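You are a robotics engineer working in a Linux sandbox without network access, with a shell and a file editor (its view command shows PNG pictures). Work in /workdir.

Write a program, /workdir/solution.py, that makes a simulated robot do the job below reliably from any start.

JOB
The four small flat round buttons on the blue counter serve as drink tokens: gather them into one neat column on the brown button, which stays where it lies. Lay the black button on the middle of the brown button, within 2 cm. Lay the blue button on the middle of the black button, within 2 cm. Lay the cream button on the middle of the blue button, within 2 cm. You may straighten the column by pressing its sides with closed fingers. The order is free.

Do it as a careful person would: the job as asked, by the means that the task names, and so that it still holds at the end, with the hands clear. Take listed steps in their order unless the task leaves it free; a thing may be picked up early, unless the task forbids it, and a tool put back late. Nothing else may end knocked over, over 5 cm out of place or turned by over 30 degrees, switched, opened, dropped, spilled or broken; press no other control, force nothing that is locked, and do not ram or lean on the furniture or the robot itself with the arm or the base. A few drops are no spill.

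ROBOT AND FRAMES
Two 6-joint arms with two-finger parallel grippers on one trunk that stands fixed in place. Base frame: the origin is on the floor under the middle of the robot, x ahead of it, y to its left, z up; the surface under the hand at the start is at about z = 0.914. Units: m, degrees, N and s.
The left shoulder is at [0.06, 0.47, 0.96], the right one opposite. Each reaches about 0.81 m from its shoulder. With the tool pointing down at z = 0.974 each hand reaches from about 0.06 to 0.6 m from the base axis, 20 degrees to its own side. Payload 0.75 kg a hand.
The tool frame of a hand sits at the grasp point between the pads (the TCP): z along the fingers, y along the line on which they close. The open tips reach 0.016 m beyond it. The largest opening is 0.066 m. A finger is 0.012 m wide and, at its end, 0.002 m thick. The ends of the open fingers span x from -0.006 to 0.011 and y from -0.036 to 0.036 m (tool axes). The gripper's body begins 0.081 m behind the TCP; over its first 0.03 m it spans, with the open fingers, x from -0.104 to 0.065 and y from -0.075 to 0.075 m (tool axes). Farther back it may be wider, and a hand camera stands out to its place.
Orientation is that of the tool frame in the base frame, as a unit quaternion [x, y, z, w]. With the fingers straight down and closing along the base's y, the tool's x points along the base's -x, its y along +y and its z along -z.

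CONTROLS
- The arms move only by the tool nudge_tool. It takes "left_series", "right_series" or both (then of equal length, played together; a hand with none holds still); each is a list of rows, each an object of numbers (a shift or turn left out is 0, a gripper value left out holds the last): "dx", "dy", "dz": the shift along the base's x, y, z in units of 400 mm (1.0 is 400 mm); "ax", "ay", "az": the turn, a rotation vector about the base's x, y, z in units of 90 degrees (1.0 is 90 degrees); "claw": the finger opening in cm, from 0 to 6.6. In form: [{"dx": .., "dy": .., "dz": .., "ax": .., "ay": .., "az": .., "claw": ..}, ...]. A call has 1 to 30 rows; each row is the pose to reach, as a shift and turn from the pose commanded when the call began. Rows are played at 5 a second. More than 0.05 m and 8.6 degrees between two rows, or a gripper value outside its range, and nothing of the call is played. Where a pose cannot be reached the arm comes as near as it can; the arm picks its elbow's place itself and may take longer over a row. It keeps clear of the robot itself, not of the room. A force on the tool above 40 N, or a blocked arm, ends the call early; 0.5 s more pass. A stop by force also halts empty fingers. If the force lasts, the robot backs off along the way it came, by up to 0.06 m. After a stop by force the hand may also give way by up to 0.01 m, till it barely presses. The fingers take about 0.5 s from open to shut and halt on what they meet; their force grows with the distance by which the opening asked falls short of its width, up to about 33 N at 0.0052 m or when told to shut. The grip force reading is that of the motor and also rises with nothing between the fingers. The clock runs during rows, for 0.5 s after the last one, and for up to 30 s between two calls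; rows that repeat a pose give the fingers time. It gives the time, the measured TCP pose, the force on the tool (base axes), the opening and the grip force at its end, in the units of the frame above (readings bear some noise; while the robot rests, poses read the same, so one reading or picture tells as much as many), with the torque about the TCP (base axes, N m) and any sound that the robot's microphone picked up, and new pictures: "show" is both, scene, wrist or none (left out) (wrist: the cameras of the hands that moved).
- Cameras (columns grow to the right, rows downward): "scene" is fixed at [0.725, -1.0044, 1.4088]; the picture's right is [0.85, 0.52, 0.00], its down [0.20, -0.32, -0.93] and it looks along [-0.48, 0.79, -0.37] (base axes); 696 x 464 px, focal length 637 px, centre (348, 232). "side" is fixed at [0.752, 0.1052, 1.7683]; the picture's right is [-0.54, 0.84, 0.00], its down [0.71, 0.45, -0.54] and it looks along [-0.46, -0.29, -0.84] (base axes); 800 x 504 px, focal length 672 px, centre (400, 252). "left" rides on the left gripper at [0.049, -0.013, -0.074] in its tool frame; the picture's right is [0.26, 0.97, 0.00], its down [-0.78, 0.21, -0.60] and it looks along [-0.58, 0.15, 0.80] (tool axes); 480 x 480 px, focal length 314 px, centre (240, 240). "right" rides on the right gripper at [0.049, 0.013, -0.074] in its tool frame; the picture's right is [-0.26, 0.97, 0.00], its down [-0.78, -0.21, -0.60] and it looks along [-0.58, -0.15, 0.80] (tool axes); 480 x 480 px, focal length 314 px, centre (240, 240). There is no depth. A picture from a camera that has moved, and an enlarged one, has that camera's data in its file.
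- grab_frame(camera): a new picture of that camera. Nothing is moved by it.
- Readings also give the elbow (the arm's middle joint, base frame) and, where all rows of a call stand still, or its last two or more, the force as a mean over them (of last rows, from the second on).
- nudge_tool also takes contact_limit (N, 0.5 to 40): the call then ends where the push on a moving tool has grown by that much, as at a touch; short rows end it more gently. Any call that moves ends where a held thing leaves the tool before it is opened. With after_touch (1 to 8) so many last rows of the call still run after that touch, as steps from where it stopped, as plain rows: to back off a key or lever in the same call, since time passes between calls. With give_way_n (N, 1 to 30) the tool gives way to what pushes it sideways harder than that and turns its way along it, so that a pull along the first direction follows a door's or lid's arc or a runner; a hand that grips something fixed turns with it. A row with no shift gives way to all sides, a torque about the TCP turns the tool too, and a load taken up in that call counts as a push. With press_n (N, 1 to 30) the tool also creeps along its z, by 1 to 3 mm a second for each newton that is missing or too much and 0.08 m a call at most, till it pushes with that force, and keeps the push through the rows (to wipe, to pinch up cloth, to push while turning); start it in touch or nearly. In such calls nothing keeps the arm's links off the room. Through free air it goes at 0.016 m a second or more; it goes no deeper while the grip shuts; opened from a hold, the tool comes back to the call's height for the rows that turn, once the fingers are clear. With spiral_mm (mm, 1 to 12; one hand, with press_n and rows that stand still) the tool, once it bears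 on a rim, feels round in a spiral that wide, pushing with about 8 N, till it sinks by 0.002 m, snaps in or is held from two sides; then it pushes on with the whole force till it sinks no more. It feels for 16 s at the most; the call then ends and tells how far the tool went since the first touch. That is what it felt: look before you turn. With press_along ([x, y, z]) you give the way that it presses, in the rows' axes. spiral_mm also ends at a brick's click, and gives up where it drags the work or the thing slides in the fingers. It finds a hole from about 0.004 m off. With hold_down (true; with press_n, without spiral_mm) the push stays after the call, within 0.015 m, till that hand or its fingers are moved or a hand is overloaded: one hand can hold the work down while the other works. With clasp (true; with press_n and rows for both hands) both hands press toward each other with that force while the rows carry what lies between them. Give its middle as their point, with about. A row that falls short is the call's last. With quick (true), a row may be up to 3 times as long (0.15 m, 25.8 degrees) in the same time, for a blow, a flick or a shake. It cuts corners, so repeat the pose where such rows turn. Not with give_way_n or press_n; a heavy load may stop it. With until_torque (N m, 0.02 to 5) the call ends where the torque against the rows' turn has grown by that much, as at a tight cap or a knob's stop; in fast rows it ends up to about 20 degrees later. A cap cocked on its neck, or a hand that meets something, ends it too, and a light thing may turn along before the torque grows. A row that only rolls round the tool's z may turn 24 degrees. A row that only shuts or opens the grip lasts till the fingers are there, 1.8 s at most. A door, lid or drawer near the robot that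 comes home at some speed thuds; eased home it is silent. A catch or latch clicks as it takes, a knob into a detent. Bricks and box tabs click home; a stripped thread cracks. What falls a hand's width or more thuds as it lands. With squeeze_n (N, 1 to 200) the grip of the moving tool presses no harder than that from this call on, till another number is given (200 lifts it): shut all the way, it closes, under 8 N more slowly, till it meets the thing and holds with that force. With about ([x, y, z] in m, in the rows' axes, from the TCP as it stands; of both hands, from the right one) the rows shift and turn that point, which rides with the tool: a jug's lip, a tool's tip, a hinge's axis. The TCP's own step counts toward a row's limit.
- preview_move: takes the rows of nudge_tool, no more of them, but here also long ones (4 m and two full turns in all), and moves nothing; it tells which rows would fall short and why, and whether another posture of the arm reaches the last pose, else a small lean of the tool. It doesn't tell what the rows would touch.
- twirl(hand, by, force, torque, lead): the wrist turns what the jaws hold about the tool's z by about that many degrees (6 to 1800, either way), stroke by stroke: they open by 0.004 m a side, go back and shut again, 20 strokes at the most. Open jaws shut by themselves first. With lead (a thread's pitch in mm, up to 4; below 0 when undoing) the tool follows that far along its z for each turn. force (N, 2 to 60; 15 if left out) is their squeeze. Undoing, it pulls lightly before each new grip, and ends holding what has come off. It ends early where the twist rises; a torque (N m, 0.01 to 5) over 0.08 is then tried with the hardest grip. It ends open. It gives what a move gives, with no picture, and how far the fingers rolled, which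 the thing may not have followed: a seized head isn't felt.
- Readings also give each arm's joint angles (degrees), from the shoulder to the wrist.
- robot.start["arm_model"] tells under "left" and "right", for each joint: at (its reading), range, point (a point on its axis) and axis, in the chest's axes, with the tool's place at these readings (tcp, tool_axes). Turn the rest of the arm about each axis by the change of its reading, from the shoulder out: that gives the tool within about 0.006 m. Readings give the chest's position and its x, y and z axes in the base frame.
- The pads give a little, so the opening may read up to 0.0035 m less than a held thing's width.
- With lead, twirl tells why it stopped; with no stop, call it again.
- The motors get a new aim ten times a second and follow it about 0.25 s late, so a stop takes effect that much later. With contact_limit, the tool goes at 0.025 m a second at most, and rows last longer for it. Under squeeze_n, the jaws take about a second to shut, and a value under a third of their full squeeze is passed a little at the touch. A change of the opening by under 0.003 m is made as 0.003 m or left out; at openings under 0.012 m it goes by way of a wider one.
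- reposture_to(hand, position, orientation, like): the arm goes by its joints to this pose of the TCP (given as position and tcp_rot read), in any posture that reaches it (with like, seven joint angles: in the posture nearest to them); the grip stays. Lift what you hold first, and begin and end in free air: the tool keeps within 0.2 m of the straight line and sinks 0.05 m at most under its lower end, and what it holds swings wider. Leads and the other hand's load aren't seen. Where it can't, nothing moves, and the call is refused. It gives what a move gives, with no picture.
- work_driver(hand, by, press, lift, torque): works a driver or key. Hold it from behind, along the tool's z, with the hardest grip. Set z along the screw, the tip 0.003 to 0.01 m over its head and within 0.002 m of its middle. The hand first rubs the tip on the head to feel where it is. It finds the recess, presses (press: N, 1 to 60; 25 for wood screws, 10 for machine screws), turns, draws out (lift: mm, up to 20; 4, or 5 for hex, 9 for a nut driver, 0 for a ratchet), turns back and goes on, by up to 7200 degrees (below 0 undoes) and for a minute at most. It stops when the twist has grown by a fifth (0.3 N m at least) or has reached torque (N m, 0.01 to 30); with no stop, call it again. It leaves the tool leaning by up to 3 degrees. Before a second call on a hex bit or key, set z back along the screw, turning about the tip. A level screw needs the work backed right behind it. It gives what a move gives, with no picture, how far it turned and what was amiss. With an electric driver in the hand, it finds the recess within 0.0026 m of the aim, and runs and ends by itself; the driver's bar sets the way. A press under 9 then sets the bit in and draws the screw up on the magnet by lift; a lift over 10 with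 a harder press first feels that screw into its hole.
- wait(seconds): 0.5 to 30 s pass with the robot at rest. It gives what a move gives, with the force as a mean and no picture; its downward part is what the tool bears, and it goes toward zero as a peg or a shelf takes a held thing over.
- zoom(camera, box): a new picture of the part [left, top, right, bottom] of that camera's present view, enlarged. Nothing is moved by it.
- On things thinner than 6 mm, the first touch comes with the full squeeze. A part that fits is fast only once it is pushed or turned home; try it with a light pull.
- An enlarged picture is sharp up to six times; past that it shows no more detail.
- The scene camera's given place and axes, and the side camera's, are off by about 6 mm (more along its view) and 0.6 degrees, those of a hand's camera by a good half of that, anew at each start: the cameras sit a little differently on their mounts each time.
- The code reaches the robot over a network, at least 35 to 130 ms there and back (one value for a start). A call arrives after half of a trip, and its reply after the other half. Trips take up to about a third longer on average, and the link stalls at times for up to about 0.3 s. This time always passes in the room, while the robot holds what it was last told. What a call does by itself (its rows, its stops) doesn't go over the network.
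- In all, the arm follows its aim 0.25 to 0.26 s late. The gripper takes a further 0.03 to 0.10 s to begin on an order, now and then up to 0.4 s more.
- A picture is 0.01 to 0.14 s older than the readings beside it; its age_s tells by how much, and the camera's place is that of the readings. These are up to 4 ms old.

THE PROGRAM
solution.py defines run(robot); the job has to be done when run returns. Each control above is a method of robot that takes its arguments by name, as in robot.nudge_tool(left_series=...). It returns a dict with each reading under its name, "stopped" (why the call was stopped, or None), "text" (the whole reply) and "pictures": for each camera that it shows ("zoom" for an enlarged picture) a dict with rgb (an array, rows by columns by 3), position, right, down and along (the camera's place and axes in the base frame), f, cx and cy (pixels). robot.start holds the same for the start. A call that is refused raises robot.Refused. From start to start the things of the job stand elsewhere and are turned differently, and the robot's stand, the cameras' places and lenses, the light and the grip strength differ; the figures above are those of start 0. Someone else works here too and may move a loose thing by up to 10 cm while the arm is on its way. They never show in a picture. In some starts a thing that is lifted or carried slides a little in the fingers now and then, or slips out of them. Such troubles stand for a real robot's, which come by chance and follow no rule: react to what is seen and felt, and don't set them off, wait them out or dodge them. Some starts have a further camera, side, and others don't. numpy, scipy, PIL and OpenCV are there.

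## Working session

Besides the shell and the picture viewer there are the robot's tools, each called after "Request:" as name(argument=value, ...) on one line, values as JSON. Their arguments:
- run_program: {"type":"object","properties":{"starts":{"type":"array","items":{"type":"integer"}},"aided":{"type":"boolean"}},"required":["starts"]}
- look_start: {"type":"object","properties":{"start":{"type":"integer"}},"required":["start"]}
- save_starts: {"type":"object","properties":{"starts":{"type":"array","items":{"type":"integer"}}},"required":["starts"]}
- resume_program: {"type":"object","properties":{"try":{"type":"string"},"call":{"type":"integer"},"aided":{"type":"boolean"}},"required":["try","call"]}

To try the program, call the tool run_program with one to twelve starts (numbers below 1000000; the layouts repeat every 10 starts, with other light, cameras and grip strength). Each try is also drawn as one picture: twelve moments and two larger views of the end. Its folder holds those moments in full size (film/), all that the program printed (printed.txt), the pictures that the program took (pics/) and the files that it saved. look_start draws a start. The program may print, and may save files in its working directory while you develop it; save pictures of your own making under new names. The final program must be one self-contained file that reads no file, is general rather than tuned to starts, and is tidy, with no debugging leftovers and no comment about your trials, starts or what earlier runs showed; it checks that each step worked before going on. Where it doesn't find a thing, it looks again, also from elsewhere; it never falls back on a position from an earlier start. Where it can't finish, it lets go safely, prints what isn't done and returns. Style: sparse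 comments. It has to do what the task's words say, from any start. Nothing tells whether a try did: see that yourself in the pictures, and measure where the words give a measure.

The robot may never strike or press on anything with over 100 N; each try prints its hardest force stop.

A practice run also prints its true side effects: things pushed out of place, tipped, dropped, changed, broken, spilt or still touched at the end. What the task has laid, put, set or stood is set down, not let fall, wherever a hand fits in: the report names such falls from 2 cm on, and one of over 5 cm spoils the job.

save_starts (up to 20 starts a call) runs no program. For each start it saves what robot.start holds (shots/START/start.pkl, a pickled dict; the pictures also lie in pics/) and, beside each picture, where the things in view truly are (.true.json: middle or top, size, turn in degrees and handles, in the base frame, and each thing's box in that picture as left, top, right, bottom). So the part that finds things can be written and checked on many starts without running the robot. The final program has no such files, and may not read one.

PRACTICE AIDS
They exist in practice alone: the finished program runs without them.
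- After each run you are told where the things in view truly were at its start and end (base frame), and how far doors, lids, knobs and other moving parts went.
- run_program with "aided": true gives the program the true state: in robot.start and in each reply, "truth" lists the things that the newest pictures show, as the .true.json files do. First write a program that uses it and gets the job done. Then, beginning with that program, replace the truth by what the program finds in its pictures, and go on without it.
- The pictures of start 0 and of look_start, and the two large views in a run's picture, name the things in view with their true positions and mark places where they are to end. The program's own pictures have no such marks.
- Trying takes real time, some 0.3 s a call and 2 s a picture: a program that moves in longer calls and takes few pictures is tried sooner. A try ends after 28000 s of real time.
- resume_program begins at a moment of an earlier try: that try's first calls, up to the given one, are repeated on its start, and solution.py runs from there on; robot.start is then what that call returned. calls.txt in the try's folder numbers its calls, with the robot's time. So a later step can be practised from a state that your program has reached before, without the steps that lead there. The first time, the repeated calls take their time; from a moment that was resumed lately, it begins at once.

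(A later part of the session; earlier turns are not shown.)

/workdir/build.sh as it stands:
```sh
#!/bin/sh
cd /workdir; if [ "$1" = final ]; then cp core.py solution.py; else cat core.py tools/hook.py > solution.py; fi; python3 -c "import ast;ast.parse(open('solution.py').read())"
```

Request:
run_program(starts=[53,54,55,56,57,58,59,60,61,62])

```text
start 53: the program ran to its end; ended at 340 s after 157 calls; force stops 0; side effects: none; picture: runs/014_start53/film.png
truly, at the start (base frame, m): coat button middle [0.45, -0.135, 0.916], turned -105.0 degrees; coat button middle [0.312, 0.023, 0.916], turned -74.0 degrees; coat button middle [0.438, 0.106, 0.916], turned 167.0 degrees; coat button middle [0.468, 0.004, 0.916], turned -111.0 degrees; egg middle [0.4, -0.24, 0.939], turned 90.0 degrees; egg dish middle [0.4, -0.24, 0.925], turned 90.0 degrees; small measuring beaker middle [0.4, -0.38, 0.952], turned 90.0 degrees; soda flask middle [0.625, -0.1, 1.063], turned 90.0 degrees; slow cooker heat dial middle [0.503, 0.33, 0.966], turned to 210.0 degrees (shut 210.0, open 0.0); tea towel middle [0.391, 0.38, 0.917], its own corners [[0.486, 0.518, 0.915], [0.48, 0.519, 0.917], [0.48, 0.509, 0.918], [0.483, 0.507, 0.919]], 27% lying open; soda maker sealing collar middle [0.613, -0.1, 1.208], slid to 0.0 (shut 0.0, open 0.008); canning drawer middle [0.513, -0.172, 0.76], slid to 0.0 (shut 0.0, open 0.4); slow cooker lid middle [0.633, 0.33, 1.119], turned -90.0 degrees; slow cooker middle [0.633, 0.33, 1.004], turned -90.0 degrees
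truly, at the end (base frame, m): coat button middle [0.312, 0.025, 0.92], turned -47.0 degrees; coat button middle [0.312, 0.023, 0.916], turned -74.0 degrees; coat button middle [0.311, 0.026, 0.924], turned 150.0 degrees; coat button middle [0.31, 0.027, 0.928], turned -124.0 degrees; small measuring beaker middle [0.4, -0.38, 0.952], turned 90.0 degrees; tea towel middle [0.391, 0.38, 0.917], its own corners [[0.486, 0.518, 0.915], [0.48, 0.519, 0.917], [0.48, 0.509, 0.918], [0.483, 0.507, 0.919]], 27% lying open; snack bowl middle [0.39, -0.6, 0.94], turned 90.0 degrees; egg middle [0.4, -0.24, 0.939], turned 90.0 degrees; slow cooker heat dial middle [0.503, 0.33, 0.966], turned to 210.0 degrees (shut 210.0, open 0.0); egg dish middle [0.4, -0.24, 0.925], turned 90.0 degrees; egg cooker start button middle [0.533, -0.388, 0.936], slid to -0.0 (shut 0.0, open 0.002); egg cooker lid middle [0.618, -0.4, 1.045], turned to -0.0 degrees (shut 0.0, open 100.0); slow cooker lid middle [0.633, 0.33, 1.119], turned -90.0 degrees; egg cooker middle [0.626, -0.4, 0.956], turned -90.0 degrees; slow cooker middle [0.633, 0.33, 1.004], turned -90.0 degrees
truly, parts that move: slow cooker heat dial turns from 210 (shut) to 0 (open) degrees: 210 at the start, 210 to 210 on the way, 210 at the end; soda maker sealing collar slides from 0 (shut) to 8 (open) mm: 0 at the start, 0 to 0 on the way, 0 at the end; canning drawer slides from 0 (shut) to 400 (open) mm: 0 at the start, 0 to 0 on the way, 0 at the end; soda maker gas button slides from 0 (shut) to 11 (open) mm: -0 at the start, -0 to -0 on the way, -0 at the end; egg cooker lid turns from 0 (shut) to 100 (open) degrees: -0 at the start, -0 to -0 on the way, -0 at the end; linen top drawer slides from 0 (shut) to 400 (open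) mm: -0 at the start, -0 to -0 on the way, -0 at the end; egg cooker start button slides from 0 (shut) to 2 (open) mm: -0 at the start, -0 to -0 on the way, -0 at the end
Done: the black, blue and cream buttons stand on the brown one.

start 54: the program ran to its end; ended at 321 s after 162 calls; force stops 0; side effects: none; picture: runs/014_start54/film.png
truly, at the start (base frame, m): coat button middle [0.456, 0.003, 0.916], turned -133.0 degrees; coat button middle [0.422, 0.12, 0.916], turned 130.0 degrees; coat button middle [0.481, 0.231, 0.916], turned 28.0 degrees; coat button middle [0.576, 0.122, 0.916], turned -61.0 degrees; cup of popcorn kernels middle [0.4, -0.69, 0.949], turned 90.0 degrees; slow cooker heat dial middle [0.503, 0.43, 0.966], turned to 210.0 degrees (shut 210.0, open 0.0); snack bowl middle [0.39, -0.5, 0.94], turned 90.0 degrees; tea towel middle [0.391, 0.48, 0.917], its own corners [[0.486, 0.618, 0.915], [0.48, 0.619, 0.917], [0.48, 0.609, 0.918], [0.483, 0.607, 0.919]], 27% lying open; slow cooker lid middle [0.633, 0.43, 1.119], turned -90.0 degrees; slow cooker middle [0.633, 0.43, 1.004], turned -90.0 degrees; big popcorn bowl middle [0.462, -0.88, 0.974], turned 90.0 degrees; egg middle [0.669, -0.551, 0.948], turned -161.0 degrees; linen top drawer middle [0.513, 0.411, 0.76], slid to -0.0 (shut 0.0, open 0.4); tub drawer middle [0.513, -0.555, 0.76], slid to 0.0 (shut 0.0, open 0.4); egg middle [0.703, -0.557, 0.981], turned -42.0 degrees; egg middle [0.702, -0.58, 0.949], turned 89.0 degrees
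truly, at the end (base frame, m): coat button middle [0.422, 0.122, 0.92], turned -125.0 degrees; coat button middle [0.422, 0.12, 0.916], turned 130.0 degrees; coat button middle [0.421, 0.122, 0.924], turned -16.0 degrees; coat button middle [0.421, 0.122, 0.928], turned -85.0 degrees; snack bowl middle [0.39, -0.5, 0.94], turned 90.0 degrees; tea towel middle [0.391, 0.48, 0.917], its own corners [[0.486, 0.618, 0.915], [0.48, 0.619, 0.917], [0.48, 0.609, 0.918], [0.483, 0.607, 0.919]], 27% lying open; small measuring beaker middle [0.4, -0.28, 0.952], turned 90.0 degrees; slow cooker heat dial middle [0.503, 0.43, 0.966], turned to 210.0 degrees (shut 210.0, open 0.0); cup of popcorn kernels middle [0.4, -0.69, 0.949], turned 90.0 degrees; egg cooker start button middle [0.533, -0.288, 0.936], slid to -0.0 (shut 0.0, open 0.002); slow cooker lid middle [0.633, 0.43, 1.119], turned -90.0 degrees; egg middle [0.4, -0.14, 0.939], turned 90.0 degrees; egg cooker lid middle [0.618, -0.3, 1.045], turned to -0.0 degrees (shut 0.0, open 100.0); egg dish middle [0.4, -0.14, 0.925], turned 90.0 degrees; slow cooker middle [0.633, 0.43, 1.004], turned -90.0 degrees; egg cooker middle [0.626, -0.3, 0.956], turned -90.0 degrees
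truly, parts that move: slow cooker heat dial turns from 210 (shut) to 0 (open) degrees: 210 at the start, 210 to 210 on the way, 210 at the end; linen top drawer slides from 0 (shut) to 400 (open) mm: -0 at the start, -0 to -0 on the way, -0 at the end; tub drawer slides from 0 (shut) to 400 (open) mm: 0 at the start, 0 to 0 on the way, 0 at the end; popcorn popper hood turns from 0 (shut) to 100 (open) degrees: -0 at the start, -0 to -0 on the way, -0 at the end; egg cooker start button slides from 0 (shut) to 2 (open) mm: -0 at the start, -0 to -0 on the way, -0 at the end; egg cooker lid turns from 0 (shut) to 100 (open) degrees: -0 at the start, -0 to -0 on the way, -0 at the end; soda maker sealing collar slides from 0 (shut) to 8 (open) mm: 0 at the start, 0 to 0 on the way, 0 at the end; soda maker gas button slides from 0 (shut) to 11 (open) mm: -0 at the start, -0 to -0 on the way, -0 at the end
Done: the black, blue and cream buttons stand on the brown one.

start 55: the program ran to its end; ended at 299 s after 161 calls; force stops 0; side effects: none; picture: runs/014_start55/film.png
truly, at the start (base frame, m): coat button middle [0.465, -0.097, 0.916], turned 79.0 degrees; coat button middle [0.397, -0.028, 0.916], turned -36.0 degrees; coat button middle [0.456, 0.102, 0.916], turned -59.0 degrees; coat button middle [0.489, -0.022, 0.916], turned 146.0 degrees; snack bowl middle [0.39, -0.7, 0.94], turned 90.0 degrees; tea towel middle [0.391, 0.28, 0.917], its own corners [[0.486, 0.418, 0.915], [0.48, 0.419, 0.917], [0.48, 0.409, 0.918], [0.483, 0.407, 0.919]], 27% lying open; cup of popcorn kernels middle [0.4, -0.89, 0.949], turned 90.0 degrees; slow cooker heat dial middle [0.503, 0.23, 0.966], turned to 210.0 degrees (shut 210.0,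 open 0.0); small measuring beaker middle [0.4, -0.48, 0.952], turned 90.0 degrees; slow cooker lid middle [0.633, 0.23, 1.119], turned -90.0 degrees; slow cooker middle [0.633, 0.23, 1.004], turned -90.0 degrees; egg cooker start button middle [0.533, -0.488, 0.936], slid to -0.0 (shut 0.0, open 0.002); tub drawer middle [0.513, -0.755, 0.76], slid to 0.0 (shut 0.0, open 0.4); linen top drawer middle [0.513, 0.211, 0.76], slid to -0.0 (shut 0.0, open 0.4); egg middle [0.669, -0.751, 0.948], turned -161.0 degrees; egg cooker lid middle [0.618, -0.5, 1.045], turned to -0.0 degrees (shut 0.0, open 100.0)
truly, at the end (base frame, m): coat button middle [0.397, -0.029, 0.92], turned 78.0 degrees; coat button middle [0.397, -0.028, 0.916], turned -36.0 degrees; coat button middle [0.396, -0.028, 0.924], turned -71.0 degrees; coat button middle [0.396, -0.026, 0.928], turned 154.0 degrees; small measuring beaker middle [0.4, -0.48, 0.952], turned 90.0 degrees; egg middle [0.4, -0.34, 0.939], turned 90.0 degrees; egg dish middle [0.4, -0.34, 0.925], turned 90.0 degrees; tea towel middle [0.391, 0.28, 0.917], its own corners [[0.486, 0.418, 0.915], [0.48, 0.419, 0.917], [0.48, 0.409, 0.918], [0.483, 0.407, 0.919]], 27% lying open; egg cooker start button middle [0.533, -0.488, 0.936], slid to -0.0 (shut 0.0, open 0.002); slow cooker heat dial middle [0.503, 0.23, 0.966], turned to 210.0 degrees (shut 210.0, open 0.0); snack bowl middle [0.39, -0.7, 0.94], turned 90.0 degrees; egg cooker lid middle [0.618, -0.5, 1.045], turned to -0.0 degrees (shut 0.0, open 100.0); egg cooker middle [0.626, -0.5, 0.956], turned -90.0 degrees; slow cooker lid middle [0.633, 0.23, 1.119], turned -90.0 degrees; soda maker sealing collar middle [0.613, -0.2, 1.208], slid to 0.0 (shut 0.0, open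 0.008); soda flask middle [0.625, -0.2, 1.063], turned 90.0 degrees
truly, parts that move: slow cooker heat dial turns from 210 (shut) to 0 (open) degrees: 210 at the start, 210 to 210 on the way, 210 at the end; egg cooker start button slides from 0 (shut) to 2 (open) mm: -0 at the start, -0 to -0 on the way, -0 at the end; tub drawer slides from 0 (shut) to 400 (open) mm: 0 at the start, 0 to 0 on the way, 0 at the end; linen top drawer slides from 0 (shut) to 400 (open) mm: -0 at the start, -0 to -0 on the way, -0 at the end; egg cooker lid turns from 0 (shut) to 100 (open) degrees: -0 at the start, -0 to -0 on the way, -0 at the end; soda maker sealing collar slides from 0 (shut) to 8 (open) mm: 0 at the start, 0 to 0 on the way, 0 at the end; soda maker gas button slides from 0 (shut) to 11 (open) mm: -0 at the start, -0 to -0 on the way, -0 at the end; canning drawer slides from 0 (shut) to 400 (open) mm: 0 at the start, 0 to 0 on the way, 0 at the end
Done: the black, blue and cream buttons stand on the brown one.

start 56: the program ran to its end; ended at 318 s after 162 calls; force stops 0; side effects: none; picture: runs/014_start56/film.png
truly, at the start (base frame, m): coat button middle [0.47, -0.008, 0.916], turned -21.0 degrees; coat button middle [0.375, 0.033, 0.916], turned 145.0 degrees; coat button middle [0.463, 0.157, 0.916], turned -104.0 degrees; coat button middle [0.553, 0.089, 0.916], turned -107.0 degrees; egg middle [0.4, -0.24, 0.939], turned 90.0 degrees; egg dish middle [0.4, -0.24, 0.925], turned 90.0 degrees; slow cooker heat dial middle [0.503, 0.33, 0.966], turned to 210.0 degrees (shut 210.0, open 0.0); tea towel middle [0.391, 0.38, 0.917], its own corners [[0.485, 0.518, 0.915], [0.48, 0.519, 0.917], [0.48, 0.509, 0.918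], [0.483, 0.508, 0.919]], 27% lying open; small measuring beaker middle [0.4, -0.38, 0.952], turned 90.0 degrees; soda flask middle [0.625, -0.1, 1.063], turned 90.0 degrees; slow cooker lid middle [0.633, 0.33, 1.119], turned -90.0 degrees; soda maker sealing collar middle [0.613, -0.1, 1.208], slid to 0.0 (shut 0.0, open 0.008); slow cooker middle [0.633, 0.33, 1.004], turned -90.0 degrees; canning drawer middle [0.513, -0.172, 0.76], slid to 0.0 (shut 0.0, open 0.4); egg cooker start button middle [0.533, -0.388, 0.936], slid to -0.0 (shut 0.0, open 0.002); linen top drawer middle [0.513, 0.311, 0.76], slid to -0.0 (shut 0.0, open 0.4)
truly, at the end (base frame, m): coat button middle [0.374, 0.034, 0.92], turned -6.0 degrees; coat button middle [0.375, 0.033, 0.916], turned 145.0 degrees; coat button middle [0.373, 0.033, 0.924], turned -150.0 degrees; coat button middle [0.373, 0.033, 0.928], turned -171.0 degrees; small measuring beaker middle [0.4, -0.38, 0.952], turned 90.0 degrees; tea towel middle [0.391, 0.38, 0.917], its own corners [[0.485, 0.518, 0.915], [0.48, 0.519, 0.917], [0.48, 0.509, 0.918], [0.483, 0.508, 0.919]], 27% lying open; snack bowl middle [0.39, -0.6, 0.94], turned 90.0 degrees; slow cooker heat dial middle [0.503, 0.33, 0.966], turned to 210.0 degrees (shut 210.0, open 0.0); egg middle [0.4, -0.24, 0.939], turned 90.0 degrees; egg dish middle [0.4, -0.24, 0.925], turned 90.0 degrees; egg cooker start button middle [0.533, -0.388, 0.936], slid to -0.0 (shut 0.0, open 0.002); egg cooker lid middle [0.618, -0.4, 1.045], turned to -0.0 degrees (shut 0.0, open 100.0); slow cooker lid middle [0.633, 0.33, 1.119], turned -90.0 degrees; slow cooker middle [0.633, 0.33, 1.004], turned -90.0 degrees; egg cooker middle [0.626, -0.4, 0.956], turned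 -90.0 degrees
truly, parts that move: slow cooker heat dial turns from 210 (shut) to 0 (open) degrees: 210 at the start, 210 to 210 on the way, 210 at the end; soda maker sealing collar slides from 0 (shut) to 8 (open) mm: 0 at the start, 0 to 0 on the way, 0 at the end; canning drawer slides from 0 (shut) to 400 (open) mm: 0 at the start, 0 to 0 on the way, 0 at the end; egg cooker start button slides from 0 (shut) to 2 (open) mm: -0 at the start, -0 to -0 on the way, -0 at the end; linen top drawer slides from 0 (shut) to 400 (open) mm: -0 at the start, -0 to -0 on the way, -0 at the end; soda maker gas button slides from 0 (shut) to 11 (open) mm: -0 at the start, -0 to -0 on the way, -0 at the end; egg cooker lid turns from 0 (shut) to 100 (open) degrees: -0 at the start, -0 to -0 on the way, -0 at the end
Done: the black, blue and cream buttons stand on the brown one.

start 57: the program ran to its end; ended at 410 s after 225 calls; force stops 0; side effects: none; picture: runs/014_start57/film.png
truly, at the start (base frame, m): coat button middle [0.5, -0.26, 0.916], turned -25.0 degrees; coat button middle [0.315, -0.144, 0.916], turned -11.0 degrees; coat button middle [0.406, -0.001, 0.916], turned -126.0 degrees; coat button middle [0.576, -0.171, 0.916], turned 18.0 degrees; egg middle [0.4, -0.44, 0.939], turned 90.0 degrees; egg dish middle [0.4, -0.44, 0.925], turned 90.0 degrees; tea towel middle [0.391, 0.18, 0.917], its own corners [[0.486, 0.318, 0.915], [0.48, 0.319, 0.917], [0.48, 0.309, 0.918], [0.483, 0.307, 0.919]], 27% lying open; soda maker sealing collar middle [0.613, -0.3, 1.208], slid to 0.0 (shut 0.0, open 0.008); soda flask middle [0.625, -0.3, 1.063], turned 90.0 degrees; slow cooker heat dial middle [0.503, 0.13, 0.966], turned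 to 210.0 degrees (shut 210.0, open 0.0); small measuring beaker middle [0.4, -0.58, 0.952], turned 90.0 degrees; soda maker middle [0.68, -0.3, 1.104], turned -90.0 degrees; slow cooker middle [0.633, 0.13, 1.004], turned -90.0 degrees; slow cooker lid middle [0.633, 0.13, 1.119], turned -90.0 degrees
truly, at the end (base frame, m): coat button middle [0.314, -0.144, 0.92], turned 15.0 degrees; coat button middle [0.315, -0.144, 0.916], turned -11.0 degrees; coat button middle [0.313, -0.146, 0.924], turned -125.0 degrees; coat button middle [0.312, -0.147, 0.928], turned 72.0 degrees; egg middle [0.4, -0.44, 0.939], turned 90.0 degrees; egg dish middle [0.4, -0.44, 0.925], turned 90.0 degrees; small measuring beaker middle [0.4, -0.58, 0.952], turned 90.0 degrees; tea towel middle [0.391, 0.18, 0.917], its own corners [[0.486, 0.318, 0.915], [0.48, 0.319, 0.917], [0.48, 0.309, 0.918], [0.483, 0.307, 0.919]], 27% lying open; egg cooker start button middle [0.533, -0.588, 0.936], slid to -0.0 (shut 0.0, open 0.002); soda maker sealing collar middle [0.613, -0.3, 1.208], slid to 0.0 (shut 0.0, open 0.008); soda flask middle [0.625, -0.3, 1.063], turned 90.0 degrees; egg cooker lid middle [0.618, -0.6, 1.045], turned to -0.0 degrees (shut 0.0, open 100.0); slow cooker heat dial middle [0.503, 0.13, 0.966], turned to 210.0 degrees (shut 210.0, open 0.0); egg cooker middle [0.626, -0.6, 0.956], turned -90.0 degrees; canning drawer middle [0.513, -0.372, 0.76], slid to 0.0 (shut 0.0, open 0.4); soda maker gas button middle [0.65, -0.3, 1.313], slid to -0.0 (shut 0.0, open 0.011)
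truly, parts that move: soda maker sealing collar slides from 0 (shut) to 8 (open) mm: 0 at the start, 0 to 0 on the way, 0 at the end; slow cooker heat dial turns from 210 (shut) to 0 (open) degrees: 210 at the start, 210 to 210 on the way, 210 at the end; egg cooker lid turns from 0 (shut) to 100 (open) degrees: -0 at the start, -0 to -0 on the way, -0 at the end; canning drawer slides from 0 (shut) to 400 (open) mm: 0 at the start, 0 to 0 on the way, 0 at the end; egg cooker start button slides from 0 (shut) to 2 (open) mm: -0 at the start, -0 to -0 on the way, -0 at the end; linen top drawer slides from 0 (shut) to 400 (open) mm: -0 at the start, -0 to -0 on the way, -0 at the end; linen middle drawer slides from 0 (shut) to 400 (open) mm: -0 at the start, -0 to -0 on the way, -0 at the end; soda maker gas button slides from 0 (shut) to 11 (open) mm: -0 at the start, -0 to -0 on the way, -0 at the end
Looking again: the black button does not lie on the middle of the brown one.
Looking again: the black button is in the way.
Done: the black, blue and cream buttons stand on the brown one.

start 58: the program ran to its end; ended at 322 s after 156 calls; force stops 0; side effects: none; picture: runs/014_start58/film.png
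truly, at the start (base frame, m): coat button middle [0.427, 0.002, 0.916], turned 14.0 degrees; coat button middle [0.38, 0.178, 0.916], turned 52.0 degrees; coat button middle [0.479, 0.197, 0.916], turned 118.0 degrees; coat button middle [0.516, 0.103, 0.916], turned 36.0 degrees; egg middle [0.4, -0.14, 0.939], turned 90.0 degrees; egg dish middle [0.4, -0.14, 0.925], turned 90.0 degrees; slow cooker heat dial middle [0.503, 0.43, 0.966], turned to 210.0 degrees (shut 210.0, open 0.0); small measuring beaker middle [0.4, -0.28, 0.952], turned 90.0 degrees; tea towel middle [0.391, 0.48, 0.917], its own corners [[0.486, 0.618, 0.915], [0.48, 0.619, 0.917], [0.48, 0.609, 0.918], [0.483, 0.607, 0.919]], 27% lying open; soda flask middle [0.625, 0.0, 1.063], turned 90.0 degrees; soda maker sealing collar middle [0.613, 0.0, 1.208], slid to 0.0 (shut 0.0, open 0.008); slow cooker lid middle [0.633, 0.43, 1.119], turned -90.0 degrees; egg cooker start button middle [0.533, -0.288, 0.936], slid to -0.0 (shut 0.0, open 0.002); slow cooker middle [0.633, 0.43, 1.004], turned -90.0 degrees; canning drawer middle [0.513, -0.072, 0.76], slid to 0.0 (shut 0.0, open 0.4); egg cooker lid middle [0.618, -0.3, 1.045], turned to -0.0 degrees (shut 0.0, open 100.0)
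truly, at the end (base frame, m): coat button middle [0.379, 0.179, 0.92], turned 26.0 degrees; coat button middle [0.38, 0.178, 0.916], turned 52.0 degrees; coat button middle [0.379, 0.179, 0.924], turned 118.0 degrees; coat button middle [0.377, 0.18, 0.928], turned 28.0 degrees; snack bowl middle [0.39, -0.5, 0.94], turned 90.0 degrees; tea towel middle [0.391, 0.48, 0.917], its own corners [[0.486, 0.618, 0.915], [0.48, 0.619, 0.917], [0.48, 0.609, 0.918], [0.483, 0.607, 0.919]], 27% lying open; small measuring beaker middle [0.4, -0.28, 0.952], turned 90.0 degrees; cup of popcorn kernels middle [0.4, -0.69, 0.949], turned 90.0 degrees; egg cooker start button middle [0.533, -0.288, 0.936], slid to -0.0 (shut 0.0, open 0.002); slow cooker lid middle [0.633, 0.43, 1.119], turned -90.0 degrees; egg middle [0.4, -0.14, 0.939], turned 90.0 degrees; egg cooker lid middle [0.618, -0.3, 1.045], turned to -0.0 degrees (shut 0.0, open 100.0); egg dish middle [0.4, -0.14, 0.925], turned 90.0 degrees; slow cooker middle [0.633, 0.43, 1.004], turned -90.0 degrees; egg cooker middle [0.626, -0.3, 0.956], turned -90.0 degrees
truly, parts that move: slow cooker heat dial turns from 210 (shut) to 0 (open) degrees: 210 at the start, 210 to 210 on the way, 210 at the end; soda maker sealing collar slides from 0 (shut) to 8 (open) mm: 0 at the start, 0 to 0 on the way, 0 at the end; egg cooker start button slides from 0 (shut) to 2 (open) mm: -0 at the start, -0 to -0 on the way, -0 at the end; canning drawer slides from 0 (shut) to 400 (open) mm: 0 at the start, 0 to 0 on the way, 0 at the end; egg cooker lid turns from 0 (shut) to 100 (open) degrees: -0 at the start, -0 to -0 on the way, -0 at the end; linen top drawer slides from 0 (shut) to 400 (open) mm: -0 at the start, -0 to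 -0 on the way, -0 at the end
Done: the black, blue and cream buttons stand on the brown one.

start 59: the program ran to its end; ended at 461 s after 233 calls; force stops 0; side effects: none; picture: runs/014_start59/film.png
truly, at the start (base frame, m): coat button middle [0.496, -0.177, 0.916], turned -56.0 degrees; coat button middle [0.448, 0.046, 0.916], turned 71.0 degrees; coat button middle [0.507, 0.134, 0.916], turned -46.0 degrees; coat button middle [0.542, -0.125, 0.916], turned 74.0 degrees; snack bowl middle [0.44, -0.65, 0.94], turned 90.0 degrees; cup of popcorn kernels middle [0.45, -0.84, 0.949], turned 90.0 degrees; tea towel middle [0.441, 0.33, 0.917], its own corners [[0.536, 0.468, 0.915], [0.53, 0.469, 0.917], [0.53, 0.459, 0.918], [0.533, 0.457, 0.919]], 27% lying open; small measuring beaker middle [0.45, -0.43, 0.952], turned 90.0 degrees; slow cooker heat dial middle [0.553, 0.28, 0.966], turned to 210.0 degrees (shut 210.0, open 0.0); big popcorn bowl middle [0.512, -1.03, 0.974], turned 90.0 degrees; tub drawer middle [0.563, -0.705, 0.76], slid to 0.0 (shut 0.0, open 0.4); egg cooker start button middle [0.583, -0.438, 0.936], slid to -0.0 (shut 0.0, open 0.002); egg middle [0.719, -0.701, 0.948], turned -161.0 degrees; egg middle [0.45, -0.29, 0.939], turned 90.0 degrees; egg dish middle [0.45, -0.29, 0.925], turned 90.0 degrees; egg middle [0.753, -0.707, 0.981], turned -42.0 degrees
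truly, at the end (base frame, m): coat button middle [0.448, 0.046, 0.92], turned -21.0 degrees; coat button middle [0.448, 0.046, 0.916], turned 71.0 degrees; coat button middle [0.448, 0.047, 0.924], turned -67.0 degrees; coat button middle [0.448, 0.046, 0.928], turned 119.0 degrees; small measuring beaker middle [0.45, -0.43, 0.952], turned 90.0 degrees; tea towel middle [0.441, 0.33, 0.917], its own corners [[0.536, 0.468, 0.915], [0.53, 0.469, 0.917], [0.53, 0.459, 0.918], [0.533, 0.457, 0.919]], 27% lying open; egg middle [0.45, -0.29, 0.939], turned 90.0 degrees; egg dish middle [0.45, -0.29, 0.925], turned 90.0 degrees; snack bowl middle [0.44, -0.65, 0.94], turned 90.0 degrees; slow cooker heat dial middle [0.553, 0.28, 0.966], turned to 210.0 degrees (shut 210.0, open 0.0); egg cooker start button middle [0.583, -0.438, 0.936], slid to -0.0 (shut 0.0, open 0.002); egg cooker lid middle [0.668, -0.45, 1.045], turned to -0.0 degrees (shut 0.0, open 100.0); slow cooker lid middle [0.683, 0.28, 1.119], turned -90.0 degrees; egg cooker middle [0.676, -0.45, 0.956], turned -90.0 degrees
truly, parts that move: slow cooker heat dial turns from 210 (shut) to 0 (open) degrees: 210 at the start, 210 to 210 on the way, 210 at the end; tub drawer slides from 0 (shut) to 400 (open) mm: 0 at the start, 0 to 0 on the way, 0 at the end; egg cooker start button slides from 0 (shut) to 2 (open) mm: -0 at the start, -0 to -0 on the way, -0 at the end; egg cooker lid turns from 0 (shut) to 100 (open) degrees: -0 at the start, -0 to -0 on the way, -0 at the end; soda maker sealing collar slides from 0 (shut) to 8 (open) mm: 0 at the start, 0 to 0 on the way, 0 at the end; linen top drawer slides from 0 (shut) to 400 (open) mm: -0 at the start, -0 to -0 on the way, -0 at the end;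 canning drawer slides from 0 (shut) to 400 (open) mm: 0 at the start, 0 to 0 on the way, 0 at the end; soda maker gas button slides from 0 (shut) to 11 (open) mm: -0 at the start, -0 to -0 on the way, -0 at the end
Looking again: the black button does not lie on the middle of the brown one.
Looking again: the black button is in the way.
Done: the black, blue and cream buttons stand on the brown one.

start 60: the program ran to its end; ended at 323 s after 164 calls; force stops 0; side effects: none; picture: runs/014_start60/film.png
truly, at the start (base frame, m): coat button middle [0.445, -0.058, 0.916], turned 11.0 degrees; coat button middle [0.339, -0.034, 0.916], turned -119.0 degrees; coat button middle [0.426, 0.152, 0.916], turned -105.0 degrees; coat button middle [0.476, 0.028, 0.916], turned -112.0 degrees; cup of popcorn kernels middle [0.4, -0.79, 0.949], turned 90.0 degrees; snack bowl middle [0.39, -0.6, 0.94], turned 90.0 degrees; slow cooker heat dial middle [0.503, 0.33, 0.966], turned to 210.0 degrees (shut 210.0, open 0.0); tea towel middle [0.391, 0.38, 0.917], its own corners [[0.486, 0.518, 0.915], [0.48, 0.519, 0.917], [0.48, 0.509, 0.918], [0.483, 0.507, 0.919]], 27% lying open; big popcorn bowl middle [0.462, -0.98, 0.974], turned 90.0 degrees; tub drawer middle [0.513, -0.655, 0.76], slid to 0.0 (shut 0.0, open 0.4); small measuring beaker middle [0.4, -0.38, 0.952], turned 90.0 degrees; egg middle [0.669, -0.651, 0.948], turned -161.0 degrees; slow cooker lid middle [0.633, 0.33, 1.119], turned -90.0 degrees; slow cooker middle [0.633, 0.33, 1.004], turned -90.0 degrees; egg middle [0.703, -0.657, 0.981], turned -42.0 degrees; egg middle [0.702, -0.68, 0.949], turned 89.0 degrees
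truly, at the end (base frame, m): coat button middle [0.338, -0.034, 0.92], turned 23.0 degrees; coat button middle [0.339, -0.034, 0.916], turned -119.0 degrees; coat button middle [0.339, -0.033, 0.924], turned -112.0 degrees; coat button middle [0.338, -0.032, 0.928], turned -173.0 degrees; small measuring beaker middle [0.4, -0.38, 0.952], turned 90.0 degrees; tea towel middle [0.391, 0.38, 0.917], its own corners [[0.486, 0.518, 0.915], [0.48, 0.519, 0.917], [0.48, 0.509, 0.918], [0.483, 0.507, 0.919]], 27% lying open; snack bowl middle [0.39, -0.6, 0.94], turned 90.0 degrees; egg middle [0.4, -0.24, 0.939], turned 90.0 degrees; slow cooker heat dial middle [0.503, 0.33, 0.966], turned to 210.0 degrees (shut 210.0, open 0.0); egg dish middle [0.4, -0.24, 0.925], turned 90.0 degrees; egg cooker start button middle [0.533, -0.388, 0.936], slid to -0.0 (shut 0.0, open 0.002); egg cooker lid middle [0.618, -0.4, 1.045], turned to -0.0 degrees (shut 0.0, open 100.0); slow cooker lid middle [0.633, 0.33, 1.119], turned -90.0 degrees; egg cooker middle [0.626, -0.4, 0.956], turned -90.0 degrees; slow cooker middle [0.633, 0.33, 1.004], turned -90.0 degrees; cup of popcorn kernels middle [0.4, -0.79, 0.949], turned 90.0 degrees
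truly, parts that move: slow cooker heat dial turns from 210 (shut) to 0 (open) degrees: 210 at the start, 210 to 210 on the way, 210 at the end; tub drawer slides from 0 (shut) to 400 (open) mm: 0 at the start, 0 to 0 on the way, 0 at the end; egg cooker start button slides from 0 (shut) to 2 (open) mm: -0 at the start, -0 to -0 on the way, -0 at the end; egg cooker lid turns from 0 (shut) to 100 (open) degrees: -0 at the start, -0 to -0 on the way, -0 at the end; soda maker sealing collar slides from 0 (shut) to 8 (open) mm: 0 at the start, 0 to 0 on the way, 0 at the end; soda maker gas button slides from 0 (shut) to 11 (open) mm: -0 at the start, -0 to -0 on the way, -0 at the end; canning drawer slides from 0 (shut) to 400 (open) mm: 0 at the start, 0 to 0 on the way, 0 at the end; linen top drawer slides from 0 (shut) to 400 (open) mm: -0 at the start, -0 to -0 on the way, -0 at the end
Done: the black, blue and cream buttons stand on the brown one.

start 61: the program ran to its end; ended at 278 s after 152 calls; force stops 0; side effects: none; picture: runs/014_start61/film.png
truly, at the start (base frame, m): coat button middle [0.422, -0.067, 0.916], turned 115.0 degrees; coat button middle [0.328, 0.046, 0.916], turned -85.0 degrees; coat button middle [0.406, 0.182, 0.916], turned 112.0 degrees; coat button middle [0.482, 0.074, 0.916], turned -122.0 degrees; slow cooker heat dial middle [0.503, 0.33, 0.966], turned to 210.0 degrees (shut 210.0, open 0.0); tea towel middle [0.391, 0.38, 0.917], its own corners [[0.485, 0.518, 0.915], [0.48, 0.519, 0.917], [0.48, 0.509, 0.918], [0.483, 0.508, 0.919]], 27% lying open; egg middle [0.4, -0.24, 0.939], turned 90.0 degrees; egg dish middle [0.4, -0.24, 0.925], turned 90.0 degrees; slow cooker lid middle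 [0.633, 0.33, 1.119], turned -90.0 degrees; slow cooker middle [0.633, 0.33, 1.004], turned -90.0 degrees; soda flask middle [0.625, -0.1, 1.063], turned 90.0 degrees; linen top drawer middle [0.513, 0.311, 0.76], slid to -0.0 (shut 0.0, open 0.4); small measuring beaker middle [0.4, -0.38, 0.952], turned 90.0 degrees; soda maker sealing collar middle [0.613, -0.1, 1.208], slid to 0.0 (shut 0.0, open 0.008); canning drawer middle [0.513, -0.172, 0.76], slid to 0.0 (shut 0.0, open 0.4); egg cooker start button middle [0.533, -0.388, 0.936], slid to -0.0 (shut 0.0, open 0.002)
truly, at the end (base frame, m): coat button middle [0.328, 0.044, 0.92], turned 144.0 degrees; coat button middle [0.328, 0.046, 0.916], turned -85.0 degrees; coat button middle [0.329, 0.044, 0.924], turned 100.0 degrees; coat button middle [0.329, 0.044, 0.928], turned -134.0 degrees; small measuring beaker middle [0.4, -0.38, 0.952], turned 90.0 degrees; tea towel middle [0.391, 0.38, 0.917], its own corners [[0.485, 0.518, 0.915], [0.48, 0.519, 0.917], [0.48, 0.509, 0.918], [0.483, 0.508, 0.919]], 27% lying open; egg middle [0.4, -0.24, 0.939], turned 90.0 degrees; snack bowl middle [0.39, -0.6, 0.94], turned 90.0 degrees; egg dish middle [0.4, -0.24, 0.925], turned 90.0 degrees; egg cooker start button middle [0.533, -0.388, 0.936], slid to -0.0 (shut 0.0, open 0.002); egg cooker lid middle [0.618, -0.4, 1.045], turned to -0.0 degrees (shut 0.0, open 100.0); slow cooker lid middle [0.633, 0.33, 1.119], turned -90.0 degrees; egg cooker middle [0.626, -0.4, 0.956], turned -90.0 degrees; slow cooker middle [0.633, 0.33, 1.004], turned -90.0 degrees; cup of popcorn kernels middle [0.4, -0.79, 0.949], turned 90.0 degrees
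truly, parts that move: slow cooker heat dial turns from 210 (shut) to 0 (open) degrees: 210 at the start, 210 to 210 on the way, 210 at the end; linen top drawer slides from 0 (shut) to 400 (open) mm: -0 at the start, -0 to -0 on the way, -0 at the end; soda maker sealing collar slides from 0 (shut) to 8 (open) mm: 0 at the start, 0 to 0 on the way, 0 at the end; canning drawer slides from 0 (shut) to 400 (open) mm: 0 at the start, 0 to 0 on the way, 0 at the end; egg cooker start button slides from 0 (shut) to 2 (open) mm: -0 at the start, -0 to -0 on the way, -0 at the end; soda maker gas button slides from 0 (shut) to 11 (open) mm: -0 at the start, -0 to -0 on the way, -0 at the end; egg cooker lid turns from 0 (shut) to 100 (open) degrees: -0 at the start, -0 to -0 on the way, -0 at the end
Done: the black, blue and cream buttons stand on the brown one.

start 62: the program ran to its end; ended at 1034 s after 513 calls; force stops 0; side effects: none; picture: runs/014_start62/film.png
truly, at the start (base frame, m): coat button middle [0.417, -0.065, 0.916], turned 77.0 degrees; coat button middle [0.388, 0.065, 0.916], turned -16.0 degrees; coat button middle [0.463, 0.137, 0.916], turned 102.0 degrees; coat button middle [0.479, 0.004, 0.916], turned -156.0 degrees; cup of popcorn kernels middle [0.4, -0.79, 0.949], turned 90.0 degrees; snack bowl middle [0.39, -0.6, 0.94], turned 90.0 degrees; big popcorn bowl middle [0.462, -0.98, 0.974], turned 90.0 degrees; tea towel middle [0.391, 0.38, 0.917], its own corners [[0.486, 0.518, 0.915], [0.48, 0.519, 0.917], [0.48, 0.509, 0.918], [0.483, 0.507, 0.919]], 27% lying open; slow cooker heat dial middle [0.503, 0.33, 0.966], turned to 210.0 degrees (shut 210.0, open 0.0); small measuring beaker middle [0.4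, -0.38, 0.952], turned 90.0 degrees; tub drawer middle [0.513, -0.655, 0.76], slid to 0.0 (shut 0.0, open 0.4); egg middle [0.669, -0.651, 0.948], turned -161.0 degrees; egg middle [0.703, -0.657, 0.981], turned -42.0 degrees; egg middle [0.702, -0.68, 0.949], turned 89.0 degrees; cereal bowl middle [0.7, -0.65, 0.948], turned 90.0 degrees; egg middle [0.7, -0.618, 0.954], turned -33.0 degrees
truly, at the end (base frame, m): coat button middle [0.387, 0.067, 0.92], turned 80.0 degrees; coat button middle [0.388, 0.065, 0.916], turned -16.0 degrees; coat button middle [0.387, 0.068, 0.924], turned 65.0 degrees; coat button middle [0.387, 0.069, 0.928], turned -155.0 degrees; small measuring beaker middle [0.4, -0.38, 0.952], turned 90.0 degrees; tea towel middle [0.391, 0.38, 0.917], its own corners [[0.486, 0.518, 0.915], [0.48, 0.519, 0.917], [0.48, 0.509, 0.918], [0.483, 0.507, 0.919]], 27% lying open; snack bowl middle [0.39, -0.6, 0.94], turned 90.0 degrees; slow cooker heat dial middle [0.503, 0.33, 0.966], turned to 210.0 degrees (shut 210.0, open 0.0); egg middle [0.4, -0.24, 0.939], turned 90.0 degrees; egg dish middle [0.4, -0.24, 0.925], turned 90.0 degrees; egg cooker start button middle [0.533, -0.388, 0.936], slid to -0.0 (shut 0.0, open 0.002); egg cooker lid middle [0.618, -0.4, 1.045], turned to -0.0 degrees (shut 0.0, open 100.0); slow cooker lid middle [0.633, 0.33, 1.119], turned -90.0 degrees; slow cooker middle [0.633, 0.33, 1.004], turned -90.0 degrees; egg cooker middle [0.626, -0.4, 0.956], turned -90.0 degrees; cup of popcorn kernels middle [0.4, -0.79, 0.949], turned 90.0 degrees
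truly, parts that move: slow cooker heat dial turns from 210 (shut) to 0 (open) degrees: 210 at the start, 210 to 210 on the way, 210 at the end; tub drawer slides from 0 (shut) to 400 (open) mm: 0 at the start, 0 to 0 on the way, 0 at the end; egg cooker start button slides from 0 (shut) to 2 (open) mm: -0 at the start, -0 to -0 on the way, -0 at the end; egg cooker lid turns from 0 (shut) to 100 (open) degrees: -0 at the start, -0 to -0 on the way, -0 at the end; soda maker sealing collar slides from 0 (shut) to 8 (open) mm: 0 at the start, 0 to 0 on the way, 0 at the end; soda maker gas button slides from 0 (shut) to 11 (open) mm: -0 at the start, -0 to -0 on the way, -0 at the end; canning drawer slides from 0 (shut) to 400 (open) mm: 0 at the start, 0 to 0 on the way, 0 at the end; linen top drawer slides from 0 (shut) to 400 (open) mm: -0 at the start, -0 to -0 on the way, -0 at the end
Looking again: stopped in row 8 (right hand): the held thing left the tool; the commanded pose is now the measured one.
Looking again: the hand did not line up.
Looking again: the cream button is not where it was.
Looking again: the blue button is not where it was.
Looking again: the blue button went out of sight.
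Looking again: the blue button is not where it was.
Looking again: the blue button went out of sight.
Looking again: the blue button went out of sight.
Looking again: the blue button is not where it was.
Looking again: the blue button has moved.
Looking again: the blue button is not where it was.
Looking again: the blue button is not where it was.
Looking again: the blue button went out of sight.
Looking again: the blue button has come off the column.
Looking again: the black button is not where it was.
Not done: these buttons are not on the column: blue, cream
```

```bash
cd /workdir; cp core.py tools/core_v3.py; ./build.sh; ls runs/014_start62 runs/014_start62/pics | head -20; ls runs/014_start62/pics | wc -l; grep -n -i -E "left the tool|claw\W+ ?(0|4.2)" runs/014_start62/calls.txt | cut -c1-150 | head -20; head -5 runs/014_start62/calls.txt | cut -c1-200
```

```text
runs/014_start62:
calls.txt
film
film.png
pics
printed.txt
solution.py

runs/014_start62/pics:
000_left.json
000_left.png
000_right.json
000_right.png
000_scene.json
000_scene.png
000_side.json
000_side.png
010_left.json
010_left.png
012_left.json
406
1 2.1 s nudge_tool
2 6.3 s nudge_tool
3 7.6 s nudge_tool
4 9.6 s nudge_tool
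5 13.3 s nudge_tool
```

Request:
run_program(starts=[62,57,59])

```text
start 62: the program ran to its end; ended at 429 s after 204 calls; force stops 0; side effects: none; picture: runs/015_start62/film.png
truly, at the start (base frame, m): coat button middle [0.417, -0.065, 0.916], turned 77.0 degrees; coat button middle [0.388, 0.065, 0.916], turned -16.0 degrees; coat button middle [0.463, 0.137, 0.916], turned 102.0 degrees; coat button middle [0.479, 0.004, 0.916], turned -156.0 degrees; cup of popcorn kernels middle [0.4, -0.79, 0.949], turned 90.0 degrees; snack bowl middle [0.39, -0.6, 0.94], turned 90.0 degrees; big popcorn bowl middle [0.462, -0.98, 0.974], turned 90.0 degrees; tea towel middle [0.391, 0.38, 0.917], its own corners [[0.486, 0.518, 0.915], [0.48, 0.519, 0.917], [0.48, 0.509, 0.918], [0.483, 0.507, 0.919]], 27% lying open; slow cooker heat dial middle [0.503, 0.33, 0.966], turned to 210.0 degrees (shut 210.0, open 0.0); small measuring beaker middle [0.4, -0.38, 0.952], turned 90.0 degrees; tub drawer middle [0.513, -0.655, 0.76], slid to 0.0 (shut 0.0, open 0.4); egg middle [0.669, -0.651, 0.948], turned -161.0 degrees; egg middle [0.703, -0.657, 0.981], turned -42.0 degrees; egg middle [0.702, -0.68, 0.949], turned 89.0 degrees; cereal bowl middle [0.7, -0.65, 0.948], turned 90.0 degrees; egg middle [0.7, -0.618, 0.954], turned -33.0 degrees
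truly, at the end (base frame, m): coat button middle [0.388, 0.068, 0.92], turned 68.0 degrees; coat button middle [0.388, 0.065, 0.916], turned -16.0 degrees; coat button middle [0.387, 0.069, 0.924], turned 64.0 degrees; coat button middle [0.386, 0.07, 0.928], turned -139.0 degrees; small measuring beaker middle [0.4, -0.38, 0.952], turned 90.0 degrees; tea towel middle [0.391, 0.38, 0.917], its own corners [[0.486, 0.518, 0.915], [0.48, 0.519, 0.917], [0.48, 0.509, 0.918], [0.483, 0.507, 0.919]], 27% lying open; snack bowl middle [0.39, -0.6, 0.94], turned 90.0 degrees; slow cooker heat dial middle [0.503, 0.33, 0.966], turned to 210.0 degrees (shut 210.0, open 0.0); egg middle [0.4, -0.24, 0.939], turned 90.0 degrees; egg dish middle [0.4, -0.24, 0.925], turned 90.0 degrees; egg cooker start button middle [0.533, -0.388, 0.936], slid to -0.0 (shut 0.0, open 0.002); egg cooker lid middle [0.618, -0.4, 1.045], turned to -0.0 degrees (shut 0.0, open 100.0); slow cooker lid middle [0.633, 0.33, 1.119], turned -90.0 degrees; egg cooker middle [0.626, -0.4, 0.956], turned -90.0 degrees; slow cooker middle [0.633, 0.33, 1.004], turned -90.0 degrees; cup of popcorn kernels middle [0.4, -0.79, 0.949], turned 90.0 degrees
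truly, parts that move: slow cooker heat dial turns from 210 (shut) to 0 (open) degrees: 210 at the start, 210 to 210 on the way, 210 at the end; tub drawer slides from 0 (shut) to 400 (open) mm: 0 at the start, 0 to 0 on the way, 0 at the end; egg cooker start button slides from 0 (shut) to 2 (open) mm: -0 at the start, -0 to -0 on the way, -0 at the end; egg cooker lid turns from 0 (shut) to 100 (open) degrees: -0 at the start, -0 to -0 on the way, -0 at the end; soda maker sealing collar slides from 0 (shut) to 8 (open) mm: 0 at the start, 0 to 0 on the way, 0 at the end; soda maker gas button slides from 0 (shut) to 11 (open) mm: -0 at the start, -0 to -0 on the way, -0 at the end; canning drawer slides from 0 (shut) to 400 (open) mm: 0 at the start, 0 to 0 on the way, 0 at the end; linen top drawer slides from 0 (shut) to 400 (open) mm: -0 at the start, -0 to -0 on the way, -0 at the end
Looking again: the cream button is not where it was.
Done: the black, blue and cream buttons stand on the brown one.
calls 205 cpu 162

start 57: the program ran to its end; ended at 306 s after 165 calls; force stops 0; side effects: none; picture: runs/015_start57/film.png
truly, at the start (base frame, m): coat button middle [0.5, -0.26, 0.916], turned -25.0 degrees; coat button middle [0.315, -0.144, 0.916], turned -11.0 degrees; coat button middle [0.406, -0.001, 0.916], turned -126.0 degrees; coat button middle [0.576, -0.171, 0.916], turned 18.0 degrees; egg middle [0.4, -0.44, 0.939], turned 90.0 degrees; egg dish middle [0.4, -0.44, 0.925], turned 90.0 degrees; tea towel middle [0.391, 0.18, 0.917], its own corners [[0.486, 0.318, 0.915], [0.48, 0.319, 0.917], [0.48, 0.309, 0.918], [0.483, 0.307, 0.919]], 27% lying open; soda maker sealing collar middle [0.613, -0.3, 1.208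], slid to 0.0 (shut 0.0, open 0.008); soda flask middle [0.625, -0.3, 1.063], turned 90.0 degrees; slow cooker heat dial middle [0.503, 0.13, 0.966], turned to 210.0 degrees (shut 210.0, open 0.0); small measuring beaker middle [0.4, -0.58, 0.952], turned 90.0 degrees; soda maker middle [0.68, -0.3, 1.104], turned -90.0 degrees; slow cooker middle [0.633, 0.13, 1.004], turned -90.0 degrees; slow cooker lid middle [0.633, 0.13, 1.119], turned -90.0 degrees
truly, at the end (base frame, m): coat button middle [0.315, -0.144, 0.92], turned 0.0 degrees; coat button middle [0.315, -0.144, 0.916], turned -11.0 degrees; coat button middle [0.315, -0.145, 0.924], turned -124.0 degrees; coat button middle [0.315, -0.144, 0.928], turned 70.0 degrees; egg middle [0.4, -0.44, 0.939], turned 90.0 degrees; egg dish middle [0.4, -0.44, 0.925], turned 90.0 degrees; small measuring beaker middle [0.4, -0.58, 0.952], turned 90.0 degrees; tea towel middle [0.391, 0.18, 0.917], its own corners [[0.486, 0.318, 0.915], [0.48, 0.319, 0.917], [0.48, 0.309, 0.918], [0.483, 0.307, 0.919]], 27% lying open; egg cooker start button middle [0.533, -0.588, 0.936], slid to -0.0 (shut 0.0, open 0.002); soda maker sealing collar middle [0.613, -0.3, 1.208], slid to 0.0 (shut 0.0, open 0.008); soda flask middle [0.625, -0.3, 1.063], turned 90.0 degrees; egg cooker lid middle [0.618, -0.6, 1.045], turned to -0.0 degrees (shut 0.0, open 100.0); slow cooker heat dial middle [0.503, 0.13, 0.966], turned to 210.0 degrees (shut 210.0, open 0.0); egg cooker middle [0.626, -0.6, 0.956], turned -90.0 degrees; soda maker gas button middle [0.65, -0.3, 1.313], slid to -0.0 (shut 0.0, open 0.011); canning drawer middle [0.513, -0.372, 0.76], slid to 0.0 (shut 0.0, open 0.4)
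truly, parts that move: soda maker sealing collar slides from 0 (shut) to 8 (open) mm: 0 at the start, 0 to 0 on the way, 0 at the end; slow cooker heat dial turns from 210 (shut) to 0 (open) degrees: 210 at the start, 210 to 210 on the way, 210 at the end; egg cooker lid turns from 0 (shut) to 100 (open) degrees: -0 at the start, -0 to -0 on the way, -0 at the end; canning drawer slides from 0 (shut) to 400 (open) mm: 0 at the start, 0 to 0 on the way, 0 at the end; egg cooker start button slides from 0 (shut) to 2 (open) mm: -0 at the start, -0 to -0 on the way, -0 at the end; linen top drawer slides from 0 (shut) to 400 (open) mm: -0 at the start, -0 to -0 on the way, -0 at the end; linen middle drawer slides from 0 (shut) to 400 (open) mm: -0 at the start, -0 to -0 on the way, -0 at the end; soda maker gas button slides from 0 (shut) to 11 (open) mm: -0 at the start, -0 to -0 on the way, -0 at the end
Done: the black, blue and cream buttons stand on the brown one.
calls 166 cpu 92

start 59: the program ran to its end; ended at 330 s after 157 calls; force stops 0; side effects: none; picture: runs/015_start59/film.png
truly, at the start (base frame, m): coat button middle [0.496, -0.177, 0.916], turned -56.0 degrees; coat button middle [0.448, 0.046, 0.916], turned 71.0 degrees; coat button middle [0.507, 0.134, 0.916], turned -46.0 degrees; coat button middle [0.542, -0.125, 0.916], turned 74.0 degrees; snack bowl middle [0.44, -0.65, 0.94], turned 90.0 degrees; cup of popcorn kernels middle [0.45, -0.84, 0.949], turned 90.0 degrees; tea towel middle [0.441, 0.33, 0.917], its own corners [[0.536, 0.468, 0.915], [0.53, 0.469, 0.917], [0.53, 0.459, 0.918], [0.533, 0.457, 0.919]], 27% lying open; small measuring beaker middle [0.45, -0.43, 0.952], turned 90.0 degrees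; slow cooker heat dial middle [0.553, 0.28, 0.966], turned to 210.0 degrees (shut 210.0, open 0.0); big popcorn bowl middle [0.512, -1.03, 0.974], turned 90.0 degrees; tub drawer middle [0.563, -0.705, 0.76], slid to 0.0 (shut 0.0, open 0.4); egg cooker start button middle [0.583, -0.438, 0.936], slid to -0.0 (shut 0.0, open 0.002); egg middle [0.719, -0.701, 0.948], turned -161.0 degrees; egg middle [0.45, -0.29, 0.939], turned 90.0 degrees; egg dish middle [0.45, -0.29, 0.925], turned 90.0 degrees; egg middle [0.753, -0.707, 0.981], turned -42.0 degrees
truly, at the end (base frame, m): coat button middle [0.45, 0.045, 0.92], turned -37.0 degrees; coat button middle [0.448, 0.046, 0.916], turned 71.0 degrees; coat button middle [0.449, 0.045, 0.924], turned -69.0 degrees; coat button middle [0.449, 0.044, 0.928], turned 115.0 degrees; small measuring beaker middle [0.45, -0.43, 0.952], turned 90.0 degrees; tea towel middle [0.441, 0.33, 0.917], its own corners [[0.536, 0.468, 0.915], [0.53, 0.469, 0.917], [0.53, 0.459, 0.918], [0.533, 0.457, 0.919]], 27% lying open; egg middle [0.45, -0.29, 0.939], turned 90.0 degrees; egg dish middle [0.45, -0.29, 0.925], turned 90.0 degrees; snack bowl middle [0.44, -0.65, 0.94], turned 90.0 degrees; slow cooker heat dial middle [0.553, 0.28, 0.966], turned to 210.0 degrees (shut 210.0, open 0.0); egg cooker start button middle [0.583, -0.438, 0.936], slid to -0.0 (shut 0.0, open 0.002); egg cooker lid middle [0.668, -0.45, 1.045], turned to -0.0 degrees (shut 0.0, open 100.0); slow cooker lid middle [0.683, 0.28, 1.119], turned -90.0 degrees; egg cooker middle [0.676, -0.45, 0.956], turned -90.0 degrees
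truly, parts that move: slow cooker heat dial turns from 210 (shut) to 0 (open) degrees: 210 at the start, 210 to 210 on the way, 210 at the end; tub drawer slides from 0 (shut) to 400 (open) mm: 0 at the start, 0 to 0 on the way, 0 at the end; egg cooker start button slides from 0 (shut) to 2 (open) mm: -0 at the start, -0 to -0 on the way, -0 at the end; egg cooker lid turns from 0 (shut) to 100 (open) degrees: -0 at the start, -0 to -0 on the way, -0 at the end; soda maker sealing collar slides from 0 (shut) to 8 (open) mm: 0 at the start, 0 to 0 on the way, 0 at the end; linen top drawer slides from 0 (shut) to 400 (open) mm: -0 at the start, -0 to -0 on the way, -0 at the end; canning drawer slides from 0 (shut) to 400 (open) mm: 0 at the start, 0 to 0 on the way, 0 at the end; soda maker gas button slides from 0 (shut) to 11 (open) mm: -0 at the start, -0 to -0 on the way, -0 at the end
Done: the black, blue and cream buttons stand on the brown one.
calls 158 cpu 96
```

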